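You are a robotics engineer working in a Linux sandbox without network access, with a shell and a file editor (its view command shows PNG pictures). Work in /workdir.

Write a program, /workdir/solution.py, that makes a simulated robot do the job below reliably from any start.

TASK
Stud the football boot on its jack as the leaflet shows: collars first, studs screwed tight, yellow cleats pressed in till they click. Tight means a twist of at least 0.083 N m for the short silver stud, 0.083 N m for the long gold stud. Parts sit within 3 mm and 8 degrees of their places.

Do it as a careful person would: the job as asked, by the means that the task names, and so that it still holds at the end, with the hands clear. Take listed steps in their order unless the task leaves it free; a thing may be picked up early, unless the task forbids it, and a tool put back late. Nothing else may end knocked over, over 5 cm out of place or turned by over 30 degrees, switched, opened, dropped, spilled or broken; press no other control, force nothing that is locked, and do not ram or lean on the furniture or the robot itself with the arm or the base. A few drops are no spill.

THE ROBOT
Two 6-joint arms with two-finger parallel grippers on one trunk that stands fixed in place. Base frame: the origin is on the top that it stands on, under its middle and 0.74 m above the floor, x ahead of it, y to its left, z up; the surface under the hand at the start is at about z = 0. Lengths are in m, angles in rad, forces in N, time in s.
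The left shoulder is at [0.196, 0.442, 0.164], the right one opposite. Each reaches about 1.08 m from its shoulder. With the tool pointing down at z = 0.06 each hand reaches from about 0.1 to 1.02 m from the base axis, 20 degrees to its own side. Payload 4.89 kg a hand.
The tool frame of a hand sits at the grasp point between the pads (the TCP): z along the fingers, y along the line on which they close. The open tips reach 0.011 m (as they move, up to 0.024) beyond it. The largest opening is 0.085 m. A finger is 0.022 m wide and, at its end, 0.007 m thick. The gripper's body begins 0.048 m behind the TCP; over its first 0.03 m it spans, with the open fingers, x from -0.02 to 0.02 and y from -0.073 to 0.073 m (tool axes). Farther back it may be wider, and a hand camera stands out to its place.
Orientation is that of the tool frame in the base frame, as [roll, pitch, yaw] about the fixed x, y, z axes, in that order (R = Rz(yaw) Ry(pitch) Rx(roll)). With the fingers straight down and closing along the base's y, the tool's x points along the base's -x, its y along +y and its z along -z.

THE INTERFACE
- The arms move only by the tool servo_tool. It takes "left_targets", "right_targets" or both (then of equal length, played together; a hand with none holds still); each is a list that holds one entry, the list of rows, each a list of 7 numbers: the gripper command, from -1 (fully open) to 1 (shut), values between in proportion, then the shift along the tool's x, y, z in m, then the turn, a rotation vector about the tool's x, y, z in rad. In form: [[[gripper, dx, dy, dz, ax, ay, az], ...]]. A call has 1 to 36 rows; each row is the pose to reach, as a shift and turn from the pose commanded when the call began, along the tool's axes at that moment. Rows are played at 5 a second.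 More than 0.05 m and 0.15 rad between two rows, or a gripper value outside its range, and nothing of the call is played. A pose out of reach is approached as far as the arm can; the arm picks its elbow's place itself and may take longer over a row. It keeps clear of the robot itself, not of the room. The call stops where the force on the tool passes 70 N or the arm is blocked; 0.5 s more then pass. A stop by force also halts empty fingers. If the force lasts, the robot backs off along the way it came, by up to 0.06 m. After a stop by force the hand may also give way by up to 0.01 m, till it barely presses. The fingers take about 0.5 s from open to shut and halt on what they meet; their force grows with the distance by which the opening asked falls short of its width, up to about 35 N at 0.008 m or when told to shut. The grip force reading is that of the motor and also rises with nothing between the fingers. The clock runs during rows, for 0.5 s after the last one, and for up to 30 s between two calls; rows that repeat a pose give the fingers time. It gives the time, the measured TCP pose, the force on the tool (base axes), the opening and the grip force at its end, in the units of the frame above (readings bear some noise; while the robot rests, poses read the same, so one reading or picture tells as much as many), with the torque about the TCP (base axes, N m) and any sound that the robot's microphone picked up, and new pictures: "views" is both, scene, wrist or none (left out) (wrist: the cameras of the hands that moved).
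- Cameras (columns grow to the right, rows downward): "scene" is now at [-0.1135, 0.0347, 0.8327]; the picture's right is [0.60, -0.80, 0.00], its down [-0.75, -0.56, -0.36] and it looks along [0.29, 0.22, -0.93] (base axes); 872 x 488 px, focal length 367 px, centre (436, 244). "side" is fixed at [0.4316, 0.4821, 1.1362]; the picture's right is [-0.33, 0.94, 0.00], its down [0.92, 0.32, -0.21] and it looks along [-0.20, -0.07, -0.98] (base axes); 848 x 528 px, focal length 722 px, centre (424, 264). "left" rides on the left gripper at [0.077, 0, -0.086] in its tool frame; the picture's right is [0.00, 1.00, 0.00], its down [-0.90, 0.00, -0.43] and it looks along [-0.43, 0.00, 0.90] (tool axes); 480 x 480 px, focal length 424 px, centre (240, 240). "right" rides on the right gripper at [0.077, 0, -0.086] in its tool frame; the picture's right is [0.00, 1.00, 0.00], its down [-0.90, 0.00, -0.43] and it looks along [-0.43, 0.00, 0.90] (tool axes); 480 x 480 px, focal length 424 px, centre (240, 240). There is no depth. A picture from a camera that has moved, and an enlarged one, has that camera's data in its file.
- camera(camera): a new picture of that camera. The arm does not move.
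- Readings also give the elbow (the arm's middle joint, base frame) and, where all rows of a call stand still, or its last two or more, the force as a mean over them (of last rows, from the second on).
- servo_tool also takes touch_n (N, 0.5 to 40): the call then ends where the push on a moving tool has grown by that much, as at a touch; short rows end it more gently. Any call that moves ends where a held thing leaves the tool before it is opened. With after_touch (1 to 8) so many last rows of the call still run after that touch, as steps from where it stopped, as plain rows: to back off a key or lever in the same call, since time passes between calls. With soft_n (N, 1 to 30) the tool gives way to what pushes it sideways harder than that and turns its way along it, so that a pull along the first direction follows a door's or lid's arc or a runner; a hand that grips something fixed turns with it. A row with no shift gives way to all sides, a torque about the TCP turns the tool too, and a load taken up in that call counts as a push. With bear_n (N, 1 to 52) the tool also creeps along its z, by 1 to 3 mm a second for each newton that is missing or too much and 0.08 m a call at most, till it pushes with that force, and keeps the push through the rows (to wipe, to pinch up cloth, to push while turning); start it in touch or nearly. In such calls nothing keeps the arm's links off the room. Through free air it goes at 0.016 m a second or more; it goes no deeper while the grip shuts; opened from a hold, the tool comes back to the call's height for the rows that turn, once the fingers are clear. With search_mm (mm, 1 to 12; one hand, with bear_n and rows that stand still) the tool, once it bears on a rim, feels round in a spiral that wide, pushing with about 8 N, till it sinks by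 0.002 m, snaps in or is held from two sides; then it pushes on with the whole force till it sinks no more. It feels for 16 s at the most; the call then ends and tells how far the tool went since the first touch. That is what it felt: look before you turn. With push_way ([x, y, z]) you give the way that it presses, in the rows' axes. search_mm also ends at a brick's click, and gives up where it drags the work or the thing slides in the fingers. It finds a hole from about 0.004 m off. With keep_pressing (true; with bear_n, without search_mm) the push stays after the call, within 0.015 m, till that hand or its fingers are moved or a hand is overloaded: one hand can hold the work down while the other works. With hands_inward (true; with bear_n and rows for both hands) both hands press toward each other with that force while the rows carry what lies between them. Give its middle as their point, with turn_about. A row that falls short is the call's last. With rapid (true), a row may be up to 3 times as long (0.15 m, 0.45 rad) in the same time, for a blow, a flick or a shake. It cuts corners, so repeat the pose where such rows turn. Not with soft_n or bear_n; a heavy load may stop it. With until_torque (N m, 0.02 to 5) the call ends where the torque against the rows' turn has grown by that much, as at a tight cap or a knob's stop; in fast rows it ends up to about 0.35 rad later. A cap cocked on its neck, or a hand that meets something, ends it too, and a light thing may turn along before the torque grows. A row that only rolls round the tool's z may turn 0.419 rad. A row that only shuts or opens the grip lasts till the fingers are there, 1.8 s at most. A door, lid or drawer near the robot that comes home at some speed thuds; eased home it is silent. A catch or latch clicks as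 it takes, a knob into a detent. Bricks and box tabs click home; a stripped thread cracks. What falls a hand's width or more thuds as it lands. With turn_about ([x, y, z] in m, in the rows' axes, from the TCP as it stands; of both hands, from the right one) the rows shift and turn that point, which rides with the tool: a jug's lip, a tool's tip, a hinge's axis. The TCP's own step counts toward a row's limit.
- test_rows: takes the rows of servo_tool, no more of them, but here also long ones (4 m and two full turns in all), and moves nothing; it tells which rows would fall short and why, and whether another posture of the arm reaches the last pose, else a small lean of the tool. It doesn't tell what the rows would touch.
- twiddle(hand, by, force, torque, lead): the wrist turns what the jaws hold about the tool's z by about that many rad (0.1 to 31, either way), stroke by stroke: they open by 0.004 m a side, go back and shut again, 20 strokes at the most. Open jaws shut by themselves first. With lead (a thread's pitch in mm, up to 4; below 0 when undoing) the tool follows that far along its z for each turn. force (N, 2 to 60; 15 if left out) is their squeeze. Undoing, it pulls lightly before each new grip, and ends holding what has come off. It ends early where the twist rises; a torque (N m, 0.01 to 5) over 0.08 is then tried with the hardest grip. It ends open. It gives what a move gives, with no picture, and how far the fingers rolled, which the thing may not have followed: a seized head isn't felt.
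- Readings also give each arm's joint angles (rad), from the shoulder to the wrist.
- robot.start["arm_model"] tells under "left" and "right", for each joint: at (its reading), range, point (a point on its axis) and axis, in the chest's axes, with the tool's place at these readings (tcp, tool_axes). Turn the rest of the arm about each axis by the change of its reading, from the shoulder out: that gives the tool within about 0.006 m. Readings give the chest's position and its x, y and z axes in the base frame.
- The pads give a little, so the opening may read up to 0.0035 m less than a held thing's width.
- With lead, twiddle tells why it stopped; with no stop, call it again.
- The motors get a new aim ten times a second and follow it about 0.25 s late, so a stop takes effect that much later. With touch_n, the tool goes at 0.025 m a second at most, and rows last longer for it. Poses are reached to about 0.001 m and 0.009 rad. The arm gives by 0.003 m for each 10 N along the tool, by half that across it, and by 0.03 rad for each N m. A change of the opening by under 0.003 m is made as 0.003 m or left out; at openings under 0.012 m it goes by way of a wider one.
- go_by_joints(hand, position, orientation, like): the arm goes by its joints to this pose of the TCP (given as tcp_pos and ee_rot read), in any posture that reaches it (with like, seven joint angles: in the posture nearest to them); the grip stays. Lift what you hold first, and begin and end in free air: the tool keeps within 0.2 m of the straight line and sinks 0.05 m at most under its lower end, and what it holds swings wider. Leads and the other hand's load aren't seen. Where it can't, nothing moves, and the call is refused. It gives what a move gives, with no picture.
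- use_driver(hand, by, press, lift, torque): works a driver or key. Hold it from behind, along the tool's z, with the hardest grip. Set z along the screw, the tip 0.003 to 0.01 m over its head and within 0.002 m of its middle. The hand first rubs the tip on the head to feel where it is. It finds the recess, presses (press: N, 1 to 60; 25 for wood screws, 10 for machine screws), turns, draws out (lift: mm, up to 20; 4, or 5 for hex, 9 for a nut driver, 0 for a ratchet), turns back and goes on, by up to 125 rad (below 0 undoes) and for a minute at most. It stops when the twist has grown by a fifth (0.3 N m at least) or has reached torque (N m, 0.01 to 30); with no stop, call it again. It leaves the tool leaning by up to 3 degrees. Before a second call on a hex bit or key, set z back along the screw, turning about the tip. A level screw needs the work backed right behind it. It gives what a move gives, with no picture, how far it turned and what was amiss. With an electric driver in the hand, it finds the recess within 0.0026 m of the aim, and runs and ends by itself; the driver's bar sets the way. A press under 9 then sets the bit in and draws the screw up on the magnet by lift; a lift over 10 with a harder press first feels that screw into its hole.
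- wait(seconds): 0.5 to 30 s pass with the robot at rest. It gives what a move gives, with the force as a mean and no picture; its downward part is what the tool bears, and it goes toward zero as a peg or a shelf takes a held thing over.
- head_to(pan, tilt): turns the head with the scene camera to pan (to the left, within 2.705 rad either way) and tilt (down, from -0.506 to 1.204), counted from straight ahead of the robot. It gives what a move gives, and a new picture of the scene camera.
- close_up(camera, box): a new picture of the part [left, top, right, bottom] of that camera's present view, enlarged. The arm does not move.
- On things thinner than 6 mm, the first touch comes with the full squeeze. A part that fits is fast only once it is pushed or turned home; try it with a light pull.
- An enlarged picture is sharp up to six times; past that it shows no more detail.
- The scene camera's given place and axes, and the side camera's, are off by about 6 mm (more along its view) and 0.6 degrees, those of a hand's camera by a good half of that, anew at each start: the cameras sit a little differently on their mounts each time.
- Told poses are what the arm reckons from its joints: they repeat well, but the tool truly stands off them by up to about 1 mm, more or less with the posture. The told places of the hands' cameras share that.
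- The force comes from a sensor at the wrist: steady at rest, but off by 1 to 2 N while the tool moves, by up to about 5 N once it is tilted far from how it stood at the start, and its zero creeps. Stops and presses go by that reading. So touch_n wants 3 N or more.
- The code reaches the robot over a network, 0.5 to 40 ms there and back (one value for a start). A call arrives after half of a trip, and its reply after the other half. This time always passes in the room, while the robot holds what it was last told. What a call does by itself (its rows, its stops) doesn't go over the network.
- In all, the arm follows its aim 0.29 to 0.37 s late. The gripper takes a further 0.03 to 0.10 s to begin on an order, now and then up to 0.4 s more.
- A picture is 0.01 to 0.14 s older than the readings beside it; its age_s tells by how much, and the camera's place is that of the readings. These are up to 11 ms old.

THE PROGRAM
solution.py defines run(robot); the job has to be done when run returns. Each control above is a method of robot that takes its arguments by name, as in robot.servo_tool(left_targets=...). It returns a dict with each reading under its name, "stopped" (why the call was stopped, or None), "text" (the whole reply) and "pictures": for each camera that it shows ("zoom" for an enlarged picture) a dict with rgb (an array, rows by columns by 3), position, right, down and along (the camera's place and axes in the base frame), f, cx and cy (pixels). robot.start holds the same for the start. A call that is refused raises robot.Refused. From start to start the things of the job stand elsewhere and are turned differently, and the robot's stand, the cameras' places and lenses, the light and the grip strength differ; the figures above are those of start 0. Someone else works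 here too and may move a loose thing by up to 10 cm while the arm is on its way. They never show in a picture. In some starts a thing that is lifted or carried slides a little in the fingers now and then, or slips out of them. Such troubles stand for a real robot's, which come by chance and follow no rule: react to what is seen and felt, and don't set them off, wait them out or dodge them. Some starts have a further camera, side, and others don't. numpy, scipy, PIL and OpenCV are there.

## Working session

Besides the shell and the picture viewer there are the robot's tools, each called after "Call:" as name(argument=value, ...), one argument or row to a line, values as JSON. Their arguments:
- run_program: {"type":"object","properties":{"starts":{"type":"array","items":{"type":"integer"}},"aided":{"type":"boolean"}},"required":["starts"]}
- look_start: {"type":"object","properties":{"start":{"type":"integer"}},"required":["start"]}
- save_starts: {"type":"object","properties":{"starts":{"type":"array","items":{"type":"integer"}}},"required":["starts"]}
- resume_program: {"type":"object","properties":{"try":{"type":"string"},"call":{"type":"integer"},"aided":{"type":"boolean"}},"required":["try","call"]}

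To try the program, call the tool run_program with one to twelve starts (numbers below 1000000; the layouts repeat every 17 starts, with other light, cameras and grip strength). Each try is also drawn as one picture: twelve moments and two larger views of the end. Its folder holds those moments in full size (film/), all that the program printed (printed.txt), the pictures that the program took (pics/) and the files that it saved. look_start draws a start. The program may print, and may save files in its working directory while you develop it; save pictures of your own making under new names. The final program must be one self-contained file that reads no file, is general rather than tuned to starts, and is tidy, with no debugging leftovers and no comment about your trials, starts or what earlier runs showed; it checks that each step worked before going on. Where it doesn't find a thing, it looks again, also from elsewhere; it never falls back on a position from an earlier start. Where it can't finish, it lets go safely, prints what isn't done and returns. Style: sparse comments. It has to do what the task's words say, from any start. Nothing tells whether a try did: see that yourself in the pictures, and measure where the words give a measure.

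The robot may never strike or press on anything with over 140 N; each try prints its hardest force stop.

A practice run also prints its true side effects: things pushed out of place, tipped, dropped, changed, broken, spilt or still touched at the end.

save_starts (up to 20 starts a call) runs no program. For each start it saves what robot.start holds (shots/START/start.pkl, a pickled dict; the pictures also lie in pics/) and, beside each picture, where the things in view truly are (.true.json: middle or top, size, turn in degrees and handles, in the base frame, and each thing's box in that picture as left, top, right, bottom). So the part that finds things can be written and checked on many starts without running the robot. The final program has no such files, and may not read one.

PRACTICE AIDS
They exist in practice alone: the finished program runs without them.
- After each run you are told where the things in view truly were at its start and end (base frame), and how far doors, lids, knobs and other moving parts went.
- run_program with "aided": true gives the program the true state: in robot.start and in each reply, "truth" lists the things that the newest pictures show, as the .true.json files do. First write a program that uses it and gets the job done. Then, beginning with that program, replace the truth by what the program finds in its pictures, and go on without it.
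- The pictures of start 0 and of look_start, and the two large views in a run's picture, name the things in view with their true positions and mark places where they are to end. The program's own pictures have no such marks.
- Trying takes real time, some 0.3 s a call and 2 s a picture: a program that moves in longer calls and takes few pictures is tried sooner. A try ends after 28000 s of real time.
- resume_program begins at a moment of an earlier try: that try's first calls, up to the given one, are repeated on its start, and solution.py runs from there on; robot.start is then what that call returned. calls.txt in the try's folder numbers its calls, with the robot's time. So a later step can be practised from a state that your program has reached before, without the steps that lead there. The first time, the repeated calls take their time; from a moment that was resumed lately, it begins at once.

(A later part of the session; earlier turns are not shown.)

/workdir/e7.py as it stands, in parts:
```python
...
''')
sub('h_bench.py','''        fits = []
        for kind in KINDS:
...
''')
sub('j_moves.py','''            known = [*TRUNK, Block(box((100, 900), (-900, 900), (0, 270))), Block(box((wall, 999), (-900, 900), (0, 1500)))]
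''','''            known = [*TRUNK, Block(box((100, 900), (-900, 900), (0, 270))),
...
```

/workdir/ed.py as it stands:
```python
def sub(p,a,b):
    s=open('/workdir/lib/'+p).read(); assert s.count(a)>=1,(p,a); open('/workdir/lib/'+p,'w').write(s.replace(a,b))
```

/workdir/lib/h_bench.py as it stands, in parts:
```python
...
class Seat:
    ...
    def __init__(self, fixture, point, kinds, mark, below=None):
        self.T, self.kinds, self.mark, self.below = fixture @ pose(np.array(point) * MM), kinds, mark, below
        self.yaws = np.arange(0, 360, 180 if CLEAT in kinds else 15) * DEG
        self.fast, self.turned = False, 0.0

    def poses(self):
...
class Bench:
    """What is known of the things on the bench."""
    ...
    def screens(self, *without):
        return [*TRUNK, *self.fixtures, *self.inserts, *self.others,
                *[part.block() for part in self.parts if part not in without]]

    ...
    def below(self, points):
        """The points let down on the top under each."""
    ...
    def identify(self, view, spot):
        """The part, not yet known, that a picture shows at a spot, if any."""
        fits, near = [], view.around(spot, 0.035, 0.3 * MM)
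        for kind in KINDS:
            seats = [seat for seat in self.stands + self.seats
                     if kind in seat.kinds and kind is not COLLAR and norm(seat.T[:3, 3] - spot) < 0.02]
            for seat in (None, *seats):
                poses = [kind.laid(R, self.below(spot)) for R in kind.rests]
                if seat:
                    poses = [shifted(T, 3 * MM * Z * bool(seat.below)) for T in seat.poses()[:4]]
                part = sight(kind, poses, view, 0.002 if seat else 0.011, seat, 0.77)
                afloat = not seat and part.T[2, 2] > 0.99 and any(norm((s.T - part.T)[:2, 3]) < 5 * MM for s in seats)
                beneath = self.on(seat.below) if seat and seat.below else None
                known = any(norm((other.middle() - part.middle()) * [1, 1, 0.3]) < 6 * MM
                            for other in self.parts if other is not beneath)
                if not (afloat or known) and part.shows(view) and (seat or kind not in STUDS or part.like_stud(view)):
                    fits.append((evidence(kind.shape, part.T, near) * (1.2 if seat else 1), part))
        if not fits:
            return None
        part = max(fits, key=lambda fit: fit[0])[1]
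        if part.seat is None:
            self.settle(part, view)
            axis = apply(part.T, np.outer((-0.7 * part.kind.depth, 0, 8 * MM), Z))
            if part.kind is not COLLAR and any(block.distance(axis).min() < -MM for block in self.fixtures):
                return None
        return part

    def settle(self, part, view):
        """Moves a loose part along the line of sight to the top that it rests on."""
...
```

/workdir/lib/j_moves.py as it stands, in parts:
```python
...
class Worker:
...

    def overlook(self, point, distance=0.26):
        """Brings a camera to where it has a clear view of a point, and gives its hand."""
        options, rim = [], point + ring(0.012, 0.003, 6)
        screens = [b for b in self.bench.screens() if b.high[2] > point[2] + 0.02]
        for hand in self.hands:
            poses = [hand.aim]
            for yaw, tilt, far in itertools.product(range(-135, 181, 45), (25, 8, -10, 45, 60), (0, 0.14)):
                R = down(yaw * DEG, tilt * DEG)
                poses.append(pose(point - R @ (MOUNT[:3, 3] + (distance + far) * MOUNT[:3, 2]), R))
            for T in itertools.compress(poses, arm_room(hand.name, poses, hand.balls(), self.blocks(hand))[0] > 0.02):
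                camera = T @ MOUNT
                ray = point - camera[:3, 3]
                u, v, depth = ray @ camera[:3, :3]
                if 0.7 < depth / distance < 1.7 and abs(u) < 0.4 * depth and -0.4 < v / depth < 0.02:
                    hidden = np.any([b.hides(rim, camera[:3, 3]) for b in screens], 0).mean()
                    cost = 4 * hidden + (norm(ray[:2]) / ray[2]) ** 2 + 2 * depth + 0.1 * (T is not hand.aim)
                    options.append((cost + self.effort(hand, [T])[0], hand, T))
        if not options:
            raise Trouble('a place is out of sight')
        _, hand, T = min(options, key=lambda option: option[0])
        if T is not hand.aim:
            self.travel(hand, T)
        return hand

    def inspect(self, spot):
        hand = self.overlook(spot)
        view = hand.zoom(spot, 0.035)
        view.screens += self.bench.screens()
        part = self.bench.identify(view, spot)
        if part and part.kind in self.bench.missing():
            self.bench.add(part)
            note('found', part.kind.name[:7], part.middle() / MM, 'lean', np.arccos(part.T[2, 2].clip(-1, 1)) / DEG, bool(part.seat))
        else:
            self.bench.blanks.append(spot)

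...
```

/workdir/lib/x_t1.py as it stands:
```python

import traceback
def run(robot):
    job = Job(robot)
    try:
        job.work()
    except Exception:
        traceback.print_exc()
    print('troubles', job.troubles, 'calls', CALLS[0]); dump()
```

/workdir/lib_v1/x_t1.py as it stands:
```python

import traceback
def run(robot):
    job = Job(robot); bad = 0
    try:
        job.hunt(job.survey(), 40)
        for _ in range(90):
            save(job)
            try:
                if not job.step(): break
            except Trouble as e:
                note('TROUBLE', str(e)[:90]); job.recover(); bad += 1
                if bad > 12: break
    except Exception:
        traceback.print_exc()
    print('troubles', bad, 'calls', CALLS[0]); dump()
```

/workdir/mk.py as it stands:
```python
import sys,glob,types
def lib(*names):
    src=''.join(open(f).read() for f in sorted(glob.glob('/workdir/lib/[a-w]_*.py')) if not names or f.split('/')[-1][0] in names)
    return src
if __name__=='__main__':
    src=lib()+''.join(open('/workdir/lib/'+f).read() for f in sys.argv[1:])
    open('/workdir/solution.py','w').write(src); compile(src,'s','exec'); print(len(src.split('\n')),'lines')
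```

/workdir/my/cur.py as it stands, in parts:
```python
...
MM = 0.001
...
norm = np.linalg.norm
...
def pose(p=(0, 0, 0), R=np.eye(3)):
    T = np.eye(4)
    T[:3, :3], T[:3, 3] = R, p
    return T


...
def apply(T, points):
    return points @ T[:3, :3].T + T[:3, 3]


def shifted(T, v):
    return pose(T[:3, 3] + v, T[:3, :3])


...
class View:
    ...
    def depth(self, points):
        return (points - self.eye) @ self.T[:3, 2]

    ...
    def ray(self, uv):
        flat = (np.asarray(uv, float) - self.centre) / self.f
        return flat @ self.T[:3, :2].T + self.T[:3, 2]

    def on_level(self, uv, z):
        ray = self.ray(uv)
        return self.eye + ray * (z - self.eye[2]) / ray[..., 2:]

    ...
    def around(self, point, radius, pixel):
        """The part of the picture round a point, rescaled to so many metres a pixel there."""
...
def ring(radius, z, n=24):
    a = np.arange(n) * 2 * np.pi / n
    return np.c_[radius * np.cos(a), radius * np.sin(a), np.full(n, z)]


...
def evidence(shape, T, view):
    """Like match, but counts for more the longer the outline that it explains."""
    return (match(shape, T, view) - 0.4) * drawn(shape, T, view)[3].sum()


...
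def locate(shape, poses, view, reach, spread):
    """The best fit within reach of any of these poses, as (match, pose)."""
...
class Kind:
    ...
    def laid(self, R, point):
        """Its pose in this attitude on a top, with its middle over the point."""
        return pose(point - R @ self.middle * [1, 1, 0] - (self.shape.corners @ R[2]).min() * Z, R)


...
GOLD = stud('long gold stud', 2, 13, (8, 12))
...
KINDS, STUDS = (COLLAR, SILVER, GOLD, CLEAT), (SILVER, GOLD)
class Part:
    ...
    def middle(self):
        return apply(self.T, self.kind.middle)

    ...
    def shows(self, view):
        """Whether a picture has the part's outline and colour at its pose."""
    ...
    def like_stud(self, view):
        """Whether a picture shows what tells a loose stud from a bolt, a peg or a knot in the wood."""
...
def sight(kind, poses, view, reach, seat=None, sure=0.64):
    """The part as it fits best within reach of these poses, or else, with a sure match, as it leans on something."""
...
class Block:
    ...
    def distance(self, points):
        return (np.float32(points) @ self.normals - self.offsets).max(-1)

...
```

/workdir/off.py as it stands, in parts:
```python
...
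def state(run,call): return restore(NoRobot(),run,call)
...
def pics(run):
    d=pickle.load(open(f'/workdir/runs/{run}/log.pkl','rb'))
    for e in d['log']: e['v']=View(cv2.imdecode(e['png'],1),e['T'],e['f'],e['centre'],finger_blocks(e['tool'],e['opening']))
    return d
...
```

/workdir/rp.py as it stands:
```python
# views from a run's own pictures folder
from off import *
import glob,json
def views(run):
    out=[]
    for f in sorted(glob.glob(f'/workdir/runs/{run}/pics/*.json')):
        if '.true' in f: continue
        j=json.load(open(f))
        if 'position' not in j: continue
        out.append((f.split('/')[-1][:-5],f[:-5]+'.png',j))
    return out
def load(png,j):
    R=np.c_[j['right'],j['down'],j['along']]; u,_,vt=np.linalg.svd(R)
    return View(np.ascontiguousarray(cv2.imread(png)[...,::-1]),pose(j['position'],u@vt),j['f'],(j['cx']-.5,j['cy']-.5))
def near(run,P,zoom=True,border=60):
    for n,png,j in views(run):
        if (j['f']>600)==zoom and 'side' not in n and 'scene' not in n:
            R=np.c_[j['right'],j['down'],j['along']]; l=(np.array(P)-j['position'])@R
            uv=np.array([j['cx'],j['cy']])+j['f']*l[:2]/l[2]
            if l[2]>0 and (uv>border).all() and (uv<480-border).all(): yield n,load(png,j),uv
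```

View /workdir/my/a.png

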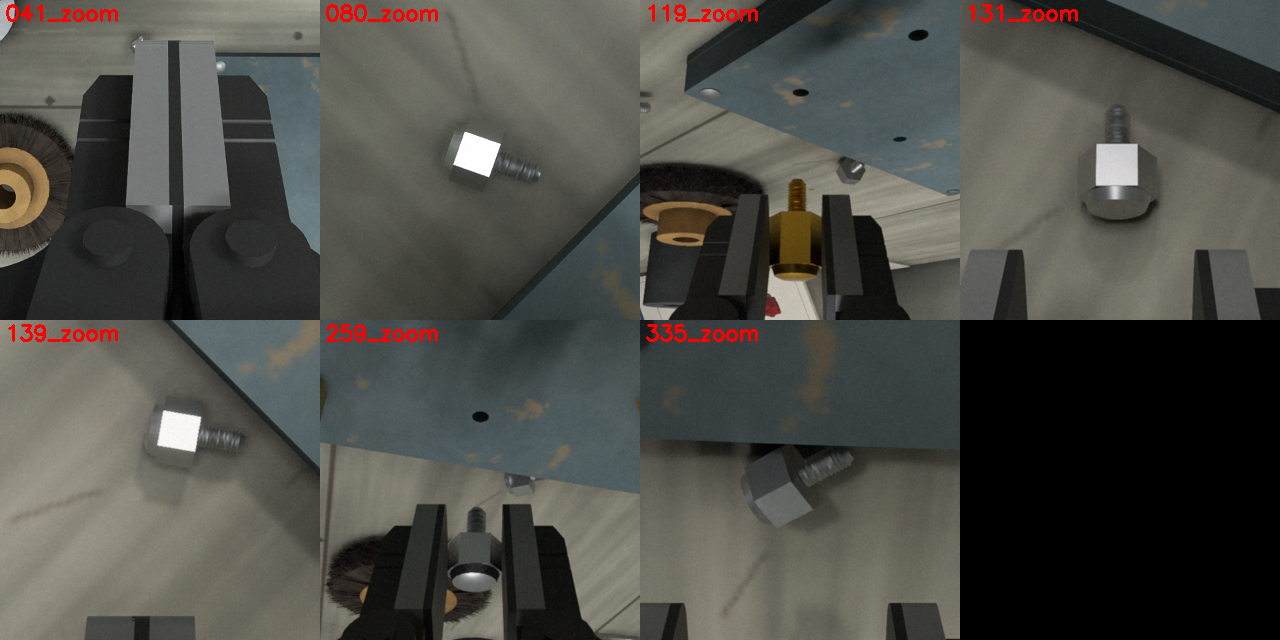

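```bash
cd /workdir && python3 - <<'E'
from ed import sub
sub('h_bench.py', '''            for seat in (None, *seats):
                poses = [kind.laid(R, self.below(spot)) for R in kind.rests]
                if seat:
                    poses = [shifted(T, 3 * MM * Z * bool(seat.below)) for T in seat.poses()[:4]]
''', '''            laid = [kind.laid(R, self.below(spot)) for R in kind.rests]
            guesses = [(laid, None)] + [([T for T in laid if abs(T[2, 2]) < 0.5], None)] * (kind in STUDS)
            guesses += [([shifted(T, 3 * MM * Z * bool(seat.below)) for T in seat.poses()[:4]], seat) for seat in seats]
            for poses, seat in guesses:
''')
sub('j_moves.py', '''    def overlook(self, point, distance=0.26):
        """Brings a camera to where it has a clear view of a point, and gives its hand."""''', '''    def overlook(self, point, distance=0.26, slant=0):
        """Brings a camera to where it has a clear view of a point, at about this slant, and gives its hand."""''')
sub('j_moves.py', "cost = 4 * hidden + (norm(ray[:2]) / ray[2]) ** 2 + 2 * depth", "cost = 4 * hidden + norm(ray[:2] / ray[2] - slant) ** 2 + 2 * depth")
sub('j_moves.py', '''        hand = self.overlook(spot)
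''', '''        again = any(norm(blank - spot) < 0.01 for blank in self.bench.blanks)
        hand = self.overlook(spot, slant=0.45 * self.chance.choice(ring(1, 0))[:2] if again else 0)
''')
E
cat > dg3.py <<'E'
# the lying-only guess for studs on the looks that found nothing
from off import *
import glob,sys,re
for run in sys.argv[1:]:
    d=pics(run); st=sorted(int(f.split('_')[-1][:-4]) for f in glob.glob(f'runs/{run}/state_*.pkl'))
    b=state(run,st[6]).bench; b.parts=[]
    lines=[l.split() for l in open(f'runs/{run}/notes.txt')]
    skip={int(w[0]) for w in lines if w[1] in('recheck','hold','seat','found')}
    n=0
    for e in d['log']:
        if e['box'] is None or e['truth'] is None or e['call']<45 or e['call'] in skip or e['opening']<.001 and e['call']<70: continue
        v=e['v']; v.screens+=b.screens(); c=np.array([240.,240])
        for z in (.124,.022,.014,.006):
            spot=v.on_level(c,z)
            if abs(b.below(spot)[2]+.006-z)<.003: break
        n+=1
        for kind in STUDS:
            p=sight(kind,[kind.laid(R,b.below(spot)) for R in kind.rests if abs(R[2,2])<.5],v,.011,None,.77)
            if p.shows(v) and p.like_stud(v):
                b.settle(p,v); axis=apply(p.T,np.outer((-.7*kind.depth,0,8*MM),Z))
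                T=[(norm(np.array(t['centre'])-p.middle()),t['name'],t['tilt']) for t in e['truth'] if 'centre' in t]
                print(run,e['call'],kind.name[:7],(p.middle()/MM).round(),np.round(p.stat,2),'in fixture' if any(k.distance(axis).min()<-MM for k in b.fixtures) else '',min(T or [0]),flush=True)
    print(run,n,'blank looks',flush=True)
E
ls -d runs/031_* runs/034_* runs/036_* runs/037_* | sed 's/runs\///' | while read r; do [ -f runs/$r/log.pkl ] && echo $r; done > my/runs.txt; wc -l my/runs.txt
export OMP_NUM_THREADS=1; cat my/runs.txt | xargs -P 2 -n 4 python3 dg3.py > my/dg3.txt 2>&1; grep -v "blank looks" my/dg3.txt | cut -c1-200; grep "blank looks" my/dg3.txt | awk '{s+=$2} END {print NR, "runs", s, "looks"}'
```

```text
37 my/runs.txt
Traceback (most recent call last):
  File "/workdir/dg3.py", line 2, in <module>
    from off import *
  File "/workdir/off.py", line 9, in <module>
    cur.INSERT=cur.BORE
               ^^^^^^^^
AttributeError: module 'cur' has no attribute 'BORE'
031_start50 79 long go [220.  52.   6.] [0.86 0.34 0.06 0.61 0.28]  (np.float64(0.0007806715015340642), 'long gold stud', 90)
031_start51 127 short s [268. 185.   6.] [ 0.61  0.2  -0.02  0.58 -0.01]  (np.float64(0.002383924810259646), 'long gold stud', 90)
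031_start51 127 long go [269. 183.   6.] [ 0.9   0.33 -0.01  0.59 -0.01]  (np.float64(0.0005476272785675937), 'long gold stud', 90)
031_start43 75 long go [ 507. -156.    6.] [0.86 0.29 0.03 0.53 0.04]  (np.float64(0.0005995411196302605), 'long gold stud', 90)
034_start59 65 short s [ 283. -237.    6.] [0.6  0.18 0.   0.06 0.01]  (np.float64(0.0005417655722793956), 'short silver stud', 90)
034_start56 70 long go [112.  45.   6.] [0.86 0.35 0.1  0.55 0.45]  (np.float64(0.0008608667682589393), 'long gold stud', 90)
034_start59 357 short s [ 284. -236.    6.] [0.53 0.14 0.   0.06 0.  ]  (np.float64(0.0018076050426533378), 'short silver stud', 90)
034_start60 75 long go [ 507. -156.    6.] [0.87 0.35 0.05 0.55 0.27]  (np.float64(0.000615877130098122), 'long gold stud', 90)
034_start62 206 long go [289. -27.   6.] [0.87 0.34 0.06 0.59 0.09]  (np.float64(0.00054550876000818), 'long gold stud', 90)
034_start61 252 short s [460. 124.  22.] [0.62 0.17 0.06 0.11 0.03]  (np.float64(0.000933049711959162), 'short silver stud', 90)
034_start61 281 short s [459. 125.  22.] [0.66 0.2  0.02 0.07 0.01]  (np.float64(0.0008373624766600446), 'short silver stud', 90)
034_start65 226 long go [351.  42.   6.] [0.82 0.32 0.17 0.57 0.47]  (np.float64(0.0005061502451780437), 'long gold stud', 90)
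034_start65 229 long go [351.  42.   6.] [0.85 0.3  0.17 0.62 0.6 ]  (np.float64(0.0006087343439459048), 'long gold stud', 90)
036_start64 159 short s [ 381. -229.    6.] [ 0.62  0.16 -0.    0.05  0.  ]  (np.float64(0.0008671351637644447), 'short silver stud', 90)
036_start67 80 short s [228.  -2.   6.] [0.6  0.21 0.02 0.07 0.  ]  (np.float64(0.0009126739650638521), 'short silver stud', 90)
036_start70 85 short s [206. 229.   6.] [0.56 0.21 0.02 0.09 0.  ]  (np.float64(0.0007987948883420455), 'short silver stud', 90)
036_start70 254 short s [220.  15.   6.] [0.56 0.18 0.02 0.1  0.04]  (np.float64(0.0005778838297269834), 'short silver stud', 90)
036_start70 289 short s [ 244. -120.    6.] [0.63 0.22 0.02 0.09 0.02]  (np.float64(0.0007324017920876264), 'short silver stud', 90)
036_start70 563 short s [390. 223.  17.] [0.57 0.1  0.04 0.26 0.06] in fixture 0
037_start73 70 long go [113.  45.   6.] [0.88 0.34 0.04 0.59 0.25]  (np.float64(0.0005515258894194543), 'long gold stud', 90)
037_start76 566 short s [ 193. -205.    6.] [0.6  0.21 0.01 0.07 0.  ]  (np.float64(0.0012918702031642654), 'short silver stud', 90)
036_start82 189 long go [351.  41.   6.] [0.88 0.29 0.01 0.69 0.04]  (np.float64(0.0008052338596895692), 'long gold stud', 90)
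036_start82 191 short s [353.  41.   6.] [0.62 0.19 0.01 0.61 0.01]  (np.float64(0.0024920215360650535), 'long gold stud', 90)
036_start82 191 long go [351.  42.   6.] [0.89 0.31 0.02 0.62 0.01]  (np.float64(0.0007524141442741691), 'long gold stud', 90)
037_start72 85 short s [242.  53.   6.] [0.56 0.19 0.01 0.06 0.01]  (np.float64(0.0013331827680890685), 'short silver stud', 90)
037_start72 104 long go [ 529. -226.    6.] [0.86 0.34 0.1  0.62 0.1 ]  (np.float64(0.0014608353146207083), 'long gold stud', 90)
037_start72 153 long go [ 529. -226.    6.] [0.89 0.34 0.14 0.59 0.48]  (np.float64(0.0013755671601732712), 'long gold stud', 90)
33 runs 1161 looks
```

```bash
cd /workdir && python3 fin.py /workdir/solution.py && python3 -c "import solution" && rm -rf lib_bak_040 && cp -r lib lib_bak_040
```

```text
1966 lines
unused local edges eye
unused global _
unused global _
unused global _
unused global _
undefined set()
```

Call:
run_program(
  starts=[106,107,108,109,110,111],
)

```text
start 106: the program ran to its end; ended at 2174 s after 1282 calls; force stops 0; side effects: none; picture: runs/040_start106/film.png
truly, at the start (base frame, m): red stud collar middle [0.335, 0.24, 0.02], turned -90.0 degrees; red stud collar middle [0.336, 0.289, 0.02], turned -86.0 degrees; red stud collar middle [0.351, 0.34, 0.015], turned -85.0 degrees; red stud collar middle [0.373, 0.247, 0.012], turned -107.0 degrees; red stud collar middle [0.395, 0.29, 0.02], turned -90.0 degrees; red stud collar middle [0.395, 0.34, 0.02], turned -90.0 degrees; short silver stud middle [0.256, -0.211, 0.006], turned 65.0 degrees; short silver stud middle [0.243, 0.053, 0.006], turned -64.0 degrees; short silver stud middle [0.308, -0.043, 0.006], turned -49.0 degrees; short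 silver stud middle [0.551, -0.177, 0.006], turned -169.0 degrees; long gold stud middle [0.19, 0.082, 0.006], turned 112.0 degrees; long gold stud middle [0.53, -0.227, 0.006], turned -8.0 degrees; yellow cleat middle [0.584, -0.267, 0.004], turned -77.0 degrees; yellow cleat middle [0.471, -0.033, 0.004], turned 162.0 degrees; leaflet middle [0.619, 0.067, 0.133], turned -91.0 degrees; small brush wheel middle [0.395, -0.405, 0.017], turned -90.0 degrees
truly, at the end (base frame, m): red stud collar middle [0.379, 0.023, 0.122], turned -53.0 degrees; red stud collar middle [0.431, 0.024, 0.122], turned -54.0 degrees; red stud collar middle [0.385, -0.026, 0.122], turned -177.0 degrees; red stud collar middle [0.429, -0.026, 0.122], turned 153.0 degrees; red stud collar middle [0.388, 0.134, 0.122], turned -145.0 degrees; red stud collar middle [0.421, 0.134, 0.122], turned -127.0 degrees; short silver stud middle [0.428, -0.026, 0.125], turned 109.0 degrees; short silver stud middle [0.379, 0.024, 0.125], turned -53.0 degrees; short silver stud middle [0.385, -0.026, 0.125], turned 139.0 degrees; short silver stud middle [0.431, 0.024, 0.125], turned -115.0 degrees; long gold stud middle [0.422, 0.134, 0.128], turned -41.0 degrees; long gold stud middle [0.388, 0.134, 0.128], turned -37.0 degrees; yellow cleat middle [0.406, -0.001, 0.121], turned -89.0 degrees
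The boot is studded.

start 107: the program ran to its end; ended at 2480 s after 1563 calls; force stops 0; side effects: none; picture: runs/040_start107/film.png
truly, at the start (base frame, m): red stud collar middle [0.299, 0.492, 0.016], turned -88.0 degrees; red stud collar middle [0.306, 0.536, 0.012], turned -99.0 degrees; red stud collar middle [0.281, 0.576, 0.016], turned -84.0 degrees; red stud collar middle [0.345, 0.49, 0.02], turned -90.0 degrees; red stud collar middle [0.345, 0.54, 0.02], turned -90.0 degrees; red stud collar middle [0.345, 0.59, 0.02], turned -90.0 degrees; short silver stud middle [0.233, 0.265, 0.006], turned -7.0 degrees; short silver stud middle [0.464, -0.033, 0.006], turned -120.0 degrees; short silver stud middle [0.51, 0.062, 0.006], turned -178.0 degrees; short silver stud middle [0.443, 0.187, 0.006], turned -139.0 degrees; long gold stud middle [0.113, 0.045, 0.006], turned -173.0 degrees; long gold stud middle [0.409, 0.235, 0.006], turned -12.0 degrees; yellow cleat middle [0.397, 0.186, 0.004], turned 17.0 degrees; yellow cleat middle [0.455, 0.299, 0.004], turned 95.0 degrees; leaflet middle [0.593, 0.31, 0.133], turned -90.0 degrees; small brush wheel middle [0.345, -0.155, 0.017], turned -90.0 degrees
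truly, at the end (base frame, m): red stud collar middle [0.329, 0.274, 0.122], turned -24.0 degrees; red stud collar middle [0.335, 0.224, 0.122], turned -18.0 degrees; red stud collar middle [0.378, 0.224, 0.122], turned -94.0 degrees; red stud collar middle [0.381, 0.274, 0.122], turned -54.0 degrees; red stud collar middle [0.338, 0.384, 0.122], turned -140.0 degrees; red stud collar middle [0.372, 0.384, 0.122], turned -155.0 degrees; short silver stud middle [0.379, 0.224, 0.125], turned -129.0 degrees; short silver stud middle [0.336, 0.224, 0.125], turned 138.0 degrees; short silver stud middle [0.381, 0.274, 0.125], turned -70.0 degrees; short silver stud middle [0.329, 0.274, 0.125], turned -78.0 degrees; long gold stud middle [0.372, 0.384, 0.128], turned 67.0 degrees; long gold stud middle [0.338, 0.384, 0.128], turned 25.0 degrees; yellow cleat middle [0.359, 0.194, 0.121], turned -90.0 degrees; yellow cleat middle [0.356, 0.249, 0.121], turned 91.0 degrees
Held up: a yellow cleat is not where it should be
Held up: stopped in row 7 (left hand): the held thing left the tool; the commanded pose is now the measured one
Held up: stopped in row 12 (left hand): the held thing left the tool; the commanded pose is now the measured one
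Held up: stopped in row 6 (left hand): the held thing left the tool; the commanded pose is now the measured one
Held up: no free way
The boot is studded.

start 108: the program ran to its end; ended at 2328 s after 1470 calls; force stops 0; side effects: none; picture: runs/040_start108/film.png
truly, at the start (base frame, m): red stud collar middle [0.306, 0.404, 0.012], turned -92.0 degrees; red stud collar middle [0.308, 0.452, 0.012], turned -97.0 degrees; red stud collar middle [0.306, 0.491, 0.012], turned -83.0 degrees; red stud collar middle [0.345, 0.39, 0.02], turned -90.0 degrees; red stud collar middle [0.345, 0.44, 0.02], turned -90.0 degrees; red stud collar middle [0.345, 0.49, 0.02], turned -90.0 degrees; short silver stud middle [0.286, 0.098, 0.006], turned 74.0 degrees; short silver stud middle [0.239, 0.127, 0.006], turned -64.0 degrees; short silver stud middle [0.135, 0.005, 0.006], turned -78.0 degrees; short silver stud middle [0.208, 0.061, 0.006], turned -43.0 degrees; long gold stud middle [0.403, 0.092, 0.006], turned -122.0 degrees; long gold stud middle [0.588, -0.049, 0.006], turned -27.0 degrees; yellow cleat middle [0.45, 0.034, 0.004], turned 79.0 degrees; yellow cleat middle [0.366, -0.156, 0.004], turned -46.0 degrees; leaflet middle [0.59, 0.219, 0.133], turned -89.0 degrees
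truly, at the end (base frame, m): red stud collar middle [0.329, 0.174, 0.122], turned -39.0 degrees; red stud collar middle [0.336, 0.124, 0.121], turned 155.0 degrees; red stud collar middle [0.379, 0.124, 0.122], turned 163.0 degrees; red stud collar middle [0.381, 0.174, 0.122], turned -163.0 degrees; red stud collar middle [0.338, 0.284, 0.122], turned -101.0 degrees; red stud collar middle [0.372, 0.284, 0.122], turned -100.0 degrees; short silver stud middle [0.329, 0.174, 0.125], turned 158.0 degrees; short silver stud middle [0.381, 0.174, 0.125], turned 113.0 degrees; short silver stud middle [0.336, 0.124, 0.125], turned 163.0 degrees; short silver stud middle [0.379, 0.124, 0.125], turned -131.0 degrees; long gold stud middle [0.338, 0.284, 0.128], turned -158.0 degrees; long gold stud middle [0.372, 0.284, 0.128], turned 81.0 degrees; yellow cleat middle [0.359, 0.094, 0.121], turned -90.0 degrees; yellow cleat middle [0.356, 0.149, 0.121], turned -89.0 degrees
The boot is studded.

start 109: the program ran to its end; ended at 2161 s after 1408 calls; force stops 0; side effects: none; picture: runs/040_start109/film.png
truly, at the start (base frame, m): red stud collar middle [0.285, 0.19, 0.02], turned -90.0 degrees; red stud collar middle [0.299, 0.234, 0.016], turned -125.0 degrees; red stud collar middle [0.305, 0.289, 0.012], turned -87.0 degrees; red stud collar middle [0.345, 0.19, 0.02], turned -90.0 degrees; red stud collar middle [0.345, 0.24, 0.02], turned -90.0 degrees; red stud collar middle [0.345, 0.29, 0.02], turned -90.0 degrees; short silver stud middle [0.212, -0.116, 0.006], turned 57.0 degrees; short silver stud middle [0.423, -0.424, 0.006], turned -72.0 degrees; short silver stud middle [0.188, -0.344, 0.006], turned -48.0 degrees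; short silver stud middle [0.215, 0.014, 0.006], turned 163.0 degrees; long gold stud middle [0.125, -0.154, 0.006], turned -24.0 degrees; long gold stud middle [0.547, -0.272, 0.006], turned 92.0 degrees; yellow cleat middle [0.467, -0.204, 0.004], turned -136.0 degrees; yellow cleat middle [0.302, -0.113, 0.004], turned -85.0 degrees; leaflet middle [0.564, 0.096, 0.133], turned -93.0 degrees; small brush wheel middle [0.345, -0.455, 0.017], turned -90.0 degrees
truly, at the end (base frame, m): red stud collar middle [0.371, 0.084, 0.122], turned -88.0 degrees; red stud collar middle [0.336, -0.076, 0.122], turned 162.0 degrees; red stud collar middle [0.379, -0.076, 0.122], turned -6.0 degrees; red stud collar middle [0.338, 0.084, 0.122], turned -72.0 degrees; red stud collar middle [0.329, -0.026, 0.122], turned -12.0 degrees; red stud collar middle [0.381, -0.026, 0.122], turned 8.0 degrees; short silver stud middle [0.378, -0.076, 0.125], turned 45.0 degrees; short silver stud middle [0.335, -0.076, 0.125], turned 71.0 degrees; short silver stud middle [0.381, -0.026, 0.125], turned 90.0 degrees; short silver stud middle [0.329, -0.026, 0.125], turned -73.0 degrees; long gold stud middle [0.372, 0.084, 0.128], turned 134.0 degrees; long gold stud middle [0.338, 0.084, 0.128], turned 78.0 degrees; yellow cleat middle [0.359, -0.106, 0.121], turned -88.0 degrees; yellow cleat middle [0.356, -0.051, 0.121], turned -91.0 degrees
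The boot is studded.

start 110: the program ran to its end; ended at 2315 s after 1369 calls; force stops 0; side effects: none; picture: runs/040_start110/film.png
truly, at the start (base frame, m): red stud collar middle [0.332, 0.354, 0.016], turned -95.0 degrees; red stud collar middle [0.335, 0.39, 0.02], turned -90.0 degrees; red stud collar middle [0.348, 0.442, 0.016], turned -90.0 degrees; red stud collar middle [0.395, 0.34, 0.02], turned -90.0 degrees; red stud collar middle [0.376, 0.383, 0.012], turned -73.0 degrees; red stud collar middle [0.395, 0.44, 0.02], turned -90.0 degrees; short silver stud middle [0.283, -0.237, 0.006], turned -43.0 degrees; short silver stud middle [0.275, -0.195, 0.006], turned 87.0 degrees; short silver stud middle [0.355, -0.189, 0.006], turned -107.0 degrees; long gold stud middle [0.223, -0.173, 0.006], turned 8.0 degrees; long gold stud middle [0.511, -0.194, 0.006], turned 165.0 degrees; yellow cleat middle [0.542, -0.016, 0.004], turned 115.0 degrees; yellow cleat middle [0.619, -0.067, 0.004], turned 152.0 degrees; leaflet middle [0.586, 0.238, 0.133], turned -97.0 degrees; small brush wheel middle [0.395, -0.305, 0.017], turned -90.0 degrees
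truly, at the end (base frame, m): red stud collar middle [0.385, 0.074, 0.122], turned -58.0 degrees; red stud collar middle [0.431, 0.124, 0.122], turned 50.0 degrees; red stud collar middle [0.379, 0.124, 0.122], turned -9.0 degrees; red stud collar middle [0.422, 0.234, 0.122], turned -71.0 degrees; red stud collar middle [0.429, 0.074, 0.122], turned 170.0 degrees; red stud collar middle [0.388, 0.234, 0.122], turned -102.0 degrees; short silver stud middle [0.386, 0.074, 0.125], turned 170.0 degrees; short silver stud middle [0.431, 0.124, 0.125], turned -142.0 degrees; short silver stud middle [0.379, 0.124, 0.125], turned 112.0 degrees; short silver stud middle [0.428, 0.074, 0.125], turned -115.0 degrees; long gold stud middle [0.388, 0.234, 0.128], turned 139.0 degrees; long gold stud middle [0.422, 0.234, 0.128], turned -100.0 degrees; yellow cleat middle [0.406, 0.099, 0.121], turned -90.0 degrees; yellow cleat middle [0.409, 0.044, 0.121], turned -90.0 degrees
Held up: stopped in row 8 (left hand): the held thing left the tool; the commanded pose is now the measured one
Held up: stopped in row 8 (left hand): the held thing left the tool; the commanded pose is now the measured one
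The boot is studded.

start 111: the program ran to its end; ended at 4030 s after 2261 calls; force stops 0; side effects: none; picture: runs/040_start111/film.png
truly, at the start (base frame, m): red stud collar middle [0.355, 0.395, 0.012], turned -85.0 degrees; red stud collar middle [0.335, 0.44, 0.02], turned -90.0 degrees; red stud collar middle [0.353, 0.48, 0.012], turned -86.0 degrees; red stud collar middle [0.395, 0.39, 0.02], turned -90.0 degrees; red stud collar middle [0.399, 0.453, 0.016], turned -90.0 degrees; red stud collar middle [0.395, 0.49, 0.02], turned -90.0 degrees; short silver stud middle [0.34, 0.17, 0.006], turned 163.0 degrees; short silver stud middle [0.205, -0.118, 0.006], turned 141.0 degrees; short silver stud middle [0.57, -0.094, 0.006], turned 176.0 degrees; short silver stud middle [0.209, -0.005, 0.006], turned 76.0 degrees; long gold stud middle [0.507, -0.156, 0.006], turned 1.0 degrees; long gold stud middle [0.466, 0.098, 0.006], turned -119.0 degrees; yellow cleat middle [0.512, -0.106, 0.004], turned -35.0 degrees; yellow cleat middle [0.503, -0.055, 0.004], turned 25.0 degrees; leaflet middle [0.621, 0.192, 0.133], turned -94.0 degrees; small brush wheel middle [0.395, -0.255, 0.017], turned -90.0 degrees
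truly, at the end (base frame, m): red stud collar middle [0.385, 0.124, 0.122], turned 123.0 degrees; red stud collar middle [0.431, 0.174, 0.122], turned -10.0 degrees; red stud collar middle [0.428, 0.124, 0.122], turned -158.0 degrees; red stud collar middle [0.388, 0.284, 0.122], turned -63.0 degrees; red stud collar middle [0.379, 0.174, 0.122], turned -83.0 degrees; red stud collar middle [0.422, 0.284, 0.122], turned -163.0 degrees; short silver stud middle [0.429, 0.124, 0.125], turned 165.0 degrees; short silver stud middle [0.379, 0.174, 0.125], turned 133.0 degrees; short silver stud middle [0.431, 0.174, 0.125], turned 168.0 degrees; short silver stud middle [0.386, 0.124, 0.125], turned -134.0 degrees; long gold stud middle [0.39, -0.09, 0.029], turned 179.0 degrees; long gold stud middle [0.422, 0.284, 0.128], turned 61.0 degrees; yellow cleat middle [0.409, 0.094, 0.121], turned -90.0 degrees; yellow cleat middle [0.406, 0.149, 0.121], turned -90.0 degrees
Held up: a long gold stud is not where it should be
Held up: the fingers missed a yellow cleat
Held up: a short silver stud is not where it should be
Held up: the fingers missed a short silver stud
Held up: stopped in row 10 (left hand): the held thing left the tool; the commanded pose is now the measured one
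Held up: stopped in row 7 (left hand): the held thing left the tool; the commanded pose is now the measured one
Held up: a short silver stud is not where it should be
Held up: a short silver stud is not where it should be
Held up: a stud does not take the thread
Held up: a short silver stud is not where it should be
Held up: a long gold stud is not where it should be
Held up: a long gold stud is not where it should be
Held up: a long gold stud is not where it should be
Held up: a long gold stud is not where it should be
Held up: a long gold stud is not where it should be
Held up: a long gold stud is not where it should be
Held up: a long gold stud is not where it should be
Held up: a long gold stud is not where it should be
Held up: a long gold stud is not where it should be
Held up: a long gold stud is not where it should be
Held up: a long gold stud is not where it should be
Not done: 1 of 2 long gold studs
```

```bash
cd /workdir && cat > dg.py <<'E'
from rp import *
ims=[]; P=np.array([.39,-.09,.025])
L=[(n,v,uv) for n,v,uv in near('039_start101' and '040_start111',P,border=150)]
L.sort(key=lambda x:int(x[0].split('_')[0])); print([n.split('_')[0] for n,_,_ in L])
k=np.linspace(0,len(L)-1,12).astype(int)
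for n,v,uv in [L[i] for i in k]:
    ims.append(cv2.putText(cv2.resize(v.rgb[...,::-1],(320,320)),n,(5,20),0,.7,(0,0,255),2))
ims+=[np.zeros((320,320,3),np.uint8)]*(12-len(ims))
cv2.imwrite('my/a.png',np.vstack([np.hstack(ims[i:i+4]) for i in (0,4,8)]))
E
python3 dg.py | head -40; ls runs/040_start106/film; ls runs/040_start106/pics | sort -n | tail -4
```

```text
['041', '238', '246', '248', '1509', '1511', '1513', '1515', '1521', '1523', '1525', '1527', '1529', '1531', '1678', '1680', '1685', '1687', '1689', '1691', '1693', '1695', '1697', '1699']
00_0s.png
01_48s.png
02_107s.png
03_207s.png
04_338s.png
05_525s.png
06_762s.png
07_940s.png
08_1157s.png
09_1500s.png
10_1847s.png
11_2174s.png
1329_zoom.json
1329_zoom.png
1336_zoom.json
1336_zoom.png
```

View /workdir/my/a.png

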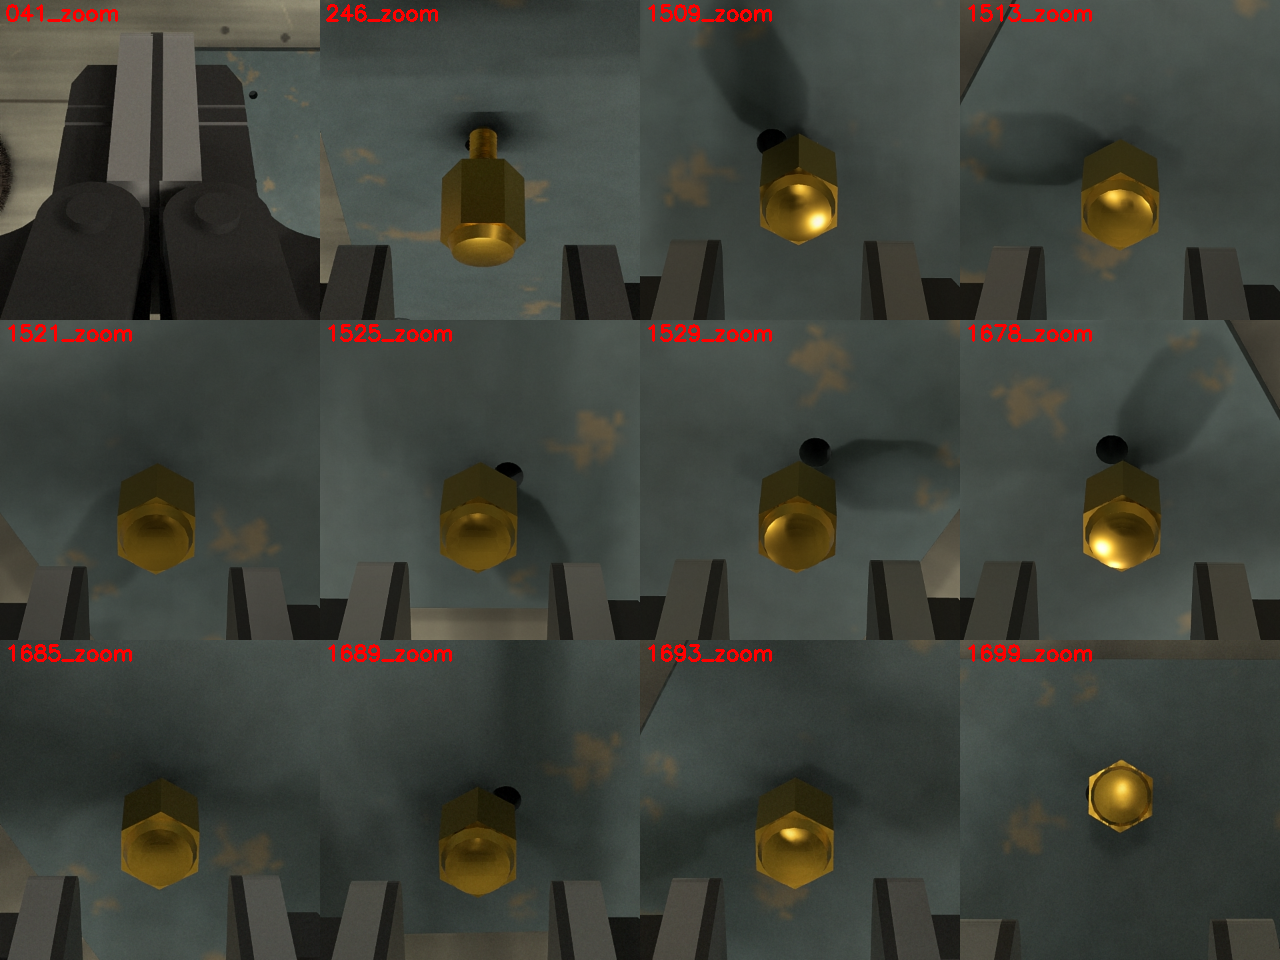

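```bash
cd /workdir && python3 - <<'E'
from ed import sub
sub('h_bench.py', '''        self.fast, self.turned = False, 0.0
''', '''        self.fast, self.turned, self.play = False, 0.0, (5 if below else 2.5) * MM
''')
sub('h_bench.py', '''                afloat = not seat and part.T[2, 2] > 0.99 and any(norm((s.T - part.T)[:2, 3]) < 5 * MM for s in seats)
''', '''                aside = min([norm((s.T - part.T)[:2, 3]) / s.play for s in seats if part.T[2, 2] > 0.99] or [np.inf])
                afloat = not seat and aside < 1
''')
sub('h_bench.py', '''                if not (afloat or known) and part.shows(view) and (seat or kind not in STUDS or part.like_stud(view)):
                    fits.append((evidence(kind.shape, part.T, near) * (1.2 if seat else 1), part))
''', '''                if afloat or known or not part.shows(view):
                    continue
                if kind not in STUDS or aside < 3 or part.like_stud(view):
                    fits.append((evidence(kind.shape, part.T, near) * (1.2 if aside < 1 else 1), part))
''')
E
cat > dg.py <<'E'
from rp import *
b=Bench(pose((.395,-.04,0)),pose((.365,.44,0)),pose((.405,.21,0))); P=np.array([.392,-.09,.022])
ev=cur.evidence
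L=[(n,v,uv) for n,v,uv in near('040_start111',P,border=150)]
L.sort(key=lambda x:int(x[0].split('_')[0]))
for n,v,uv in L[2:]:
    v.screens+=b.screens(); out=[]
    nr=v.around(P,.035,.3*MM)
    for poses in ([GOLD.laid(R,b.below(P)) for R in GOLD.rests if R[2,2]>.99], b.stands[3].poses()[:4]):
        q,T=locate(GOLD.shape,poses,v,.011,GOLD.spread); out.append((round(q,2),round(ev(GOLD.shape,T,nr)),(T[:3,3]/MM).round().tolist()))
    p=b.identify(v,P); print(n,round(v.depth(P),2),out,'->',p and (p.kind.name[:7],bool(p.seat),(p.T[:3,3]/MM).round().tolist()))
E
python3 dg.py | sed 's/np.float[0-9]*//g'
```

```text
246_zoom 0.18 [((0.73), 68, [385.0, -88.0, 27.0]), ((0.79), 73, [404.0, -89.0, 16.0])] -> None
248_zoom 0.26 [((0.94), 88, [388.0, -87.0, 27.0]), ((0.92), 85, [388.0, -87.0, 16.0])] -> ('long go', False, [388.0, -87.0, 27.0])
1509_zoom 0.17 [((0.85), 82, [392.0, -88.0, 27.0]), ((0.82), 77, [393.0, -82.0, 16.0])] -> ('long go', False, [392.0, -88.0, 27.0])
1511_zoom 0.26 [((0.95), 88, [392.0, -87.0, 27.0]), ((0.91), 83, [392.0, -87.0, 16.0])] -> ('long go', False, [392.0, -87.0, 27.0])
1513_zoom 0.17 [((0.81), 74, [393.0, -90.0, 27.0]), ((0.75), 66, [398.0, -87.0, 16.0])] -> ('long go', True, [397.0, -87.0, 16.0])
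1515_zoom 0.26 [((0.94), 88, [393.0, -89.0, 27.0]), ((0.92), 84, [393.0, -89.0, 16.0])] -> ('long go', True, [393.0, -89.0, 16.0])
1521_zoom 0.17 [((0.8), 72, [391.0, -91.0, 27.0]), ((0.76), 65, [396.0, -94.0, 16.0])] -> ('long go', False, [391.0, -91.0, 27.0])
1523_zoom 0.26 [((0.93), 86, [391.0, -92.0, 27.0]), ((0.9), 80, [392.0, -92.0, 16.0])] -> ('long go', False, [391.0, -92.0, 27.0])
1525_zoom 0.17 [((0.78), 68, [389.0, -91.0, 27.0]), ((0.73), 60, [389.0, -96.0, 16.0])] -> ('long go', False, [389.0, -91.0, 27.0])
1527_zoom 0.26 [((0.89), 79, [389.0, -91.0, 27.0]), ((0.86), 75, [389.0, -91.0, 16.0])] -> ('long go', False, [389.0, -91.0, 27.0])
1529_zoom 0.17 [((0.84), 80, [389.0, -89.0, 27.0]), ((0.82), 76, [384.0, -91.0, 16.0])] -> ('long go', False, [389.0, -89.0, 27.0])
1531_zoom 0.26 [((0.92), 85, [388.0, -90.0, 27.0]), ((0.89), 80, [388.0, -89.0, 16.0])] -> ('long go', False, [388.0, -90.0, 27.0])
1678_zoom 0.17 [((0.85), 81, [390.0, -87.0, 27.0]), ((0.8), 72, [385.0, -85.0, 16.0])] -> ('long go', False, [390.0, -87.0, 27.0])
1680_zoom 0.26 [((0.94), 87, [389.0, -88.0, 27.0]), ((0.91), 83, [389.0, -88.0, 16.0])] -> ('long go', False, [389.0, -88.0, 27.0])
1685_zoom 0.17 [((0.81), 74, [388.0, -88.0, 27.0]), ((0.8), 73, [393.0, -91.0, 16.0])] -> ('long go', True, [393.0, -91.0, 16.0])
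1687_zoom 0.26 [((0.94), 88, [389.0, -87.0, 27.0]), ((0.92), 85, [389.0, -87.0, 16.0])] -> ('long go', False, [389.0, -87.0, 27.0])
1689_zoom 0.17 [((0.81), 74, [389.0, -88.0, 27.0]), ((0.81), 75, [388.0, -93.0, 16.0])] -> ('long go', False, [389.0, -88.0, 27.0])
1691_zoom 0.26 [((0.94), 87, [390.0, -87.0, 27.0]), ((0.91), 84, [390.0, -87.0, 16.0])] -> ('long go', False, [390.0, -87.0, 27.0])
1693_zoom 0.17 [((0.81), 75, [388.0, -89.0, 27.0]), ((0.79), 73, [393.0, -86.0, 16.0])] -> ('long go', False, [388.0, -89.0, 27.0])
1695_zoom 0.26 [((0.94), 87, [387.0, -88.0, 27.0]), ((0.91), 83, [387.0, -88.0, 16.0])] -> ('long go', False, [387.0, -88.0, 27.0])
1697_zoom 0.17 [((0.84), 79, [389.0, -89.0, 27.0]), ((0.84), 81, [389.0, -84.0, 16.0])] -> ('long go', False, [389.0, -89.0, 27.0])
1699_zoom 0.26 [((0.87), 77, [387.0, -89.0, 27.0]), ((0.87), 75, [387.0, -89.0, 16.0])] -> ('long go', False, [387.0, -89.0, 27.0])
```

View /workdir/runs/040_start106/film.png

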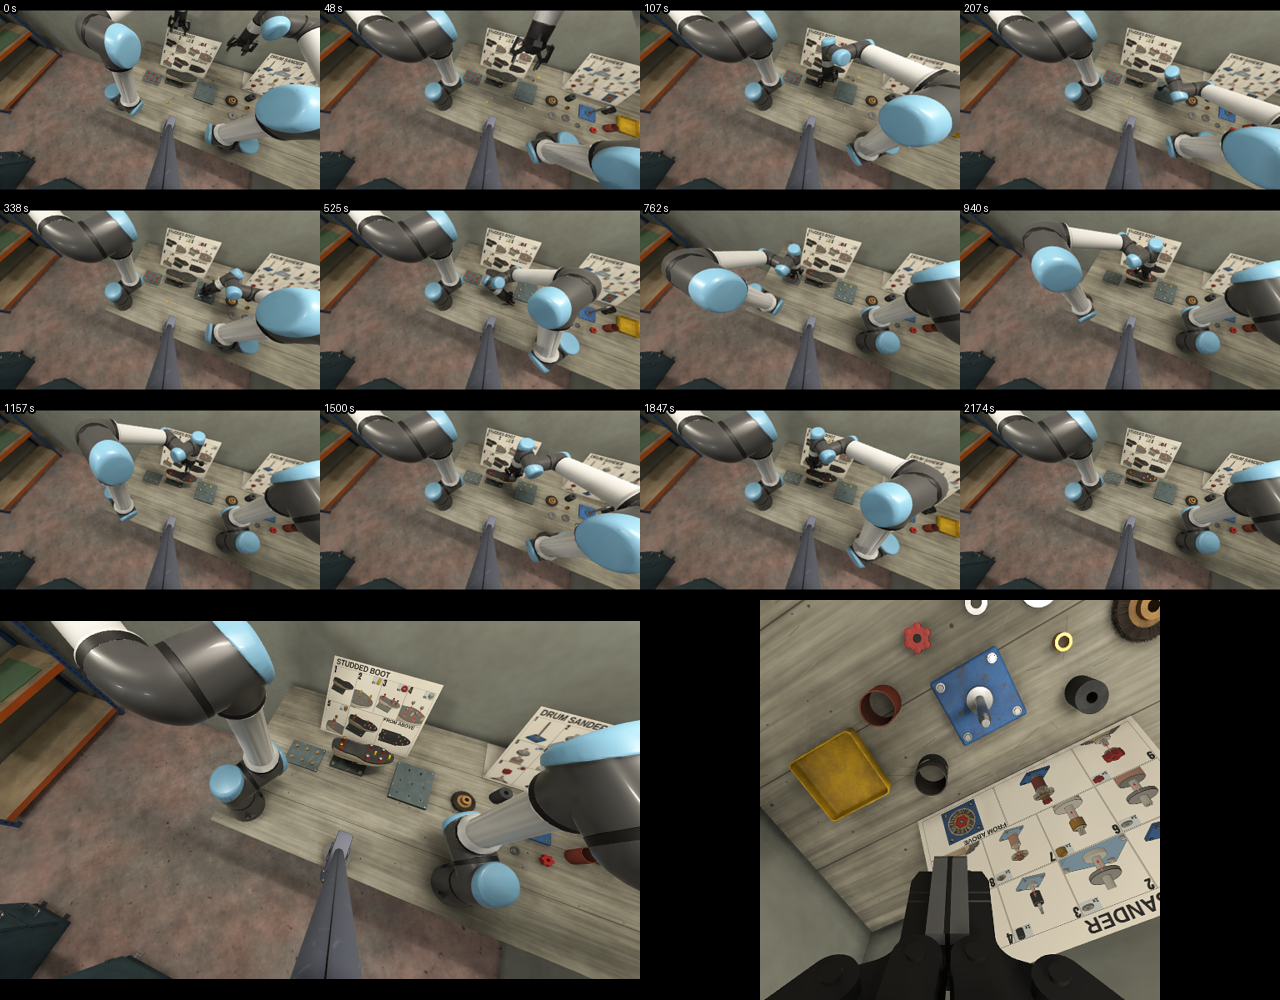

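```bash
cd /workdir && python3 mk.py x_dev.py x_t1.py && python3 -c "import solution"
```

```text
2054 lines
```

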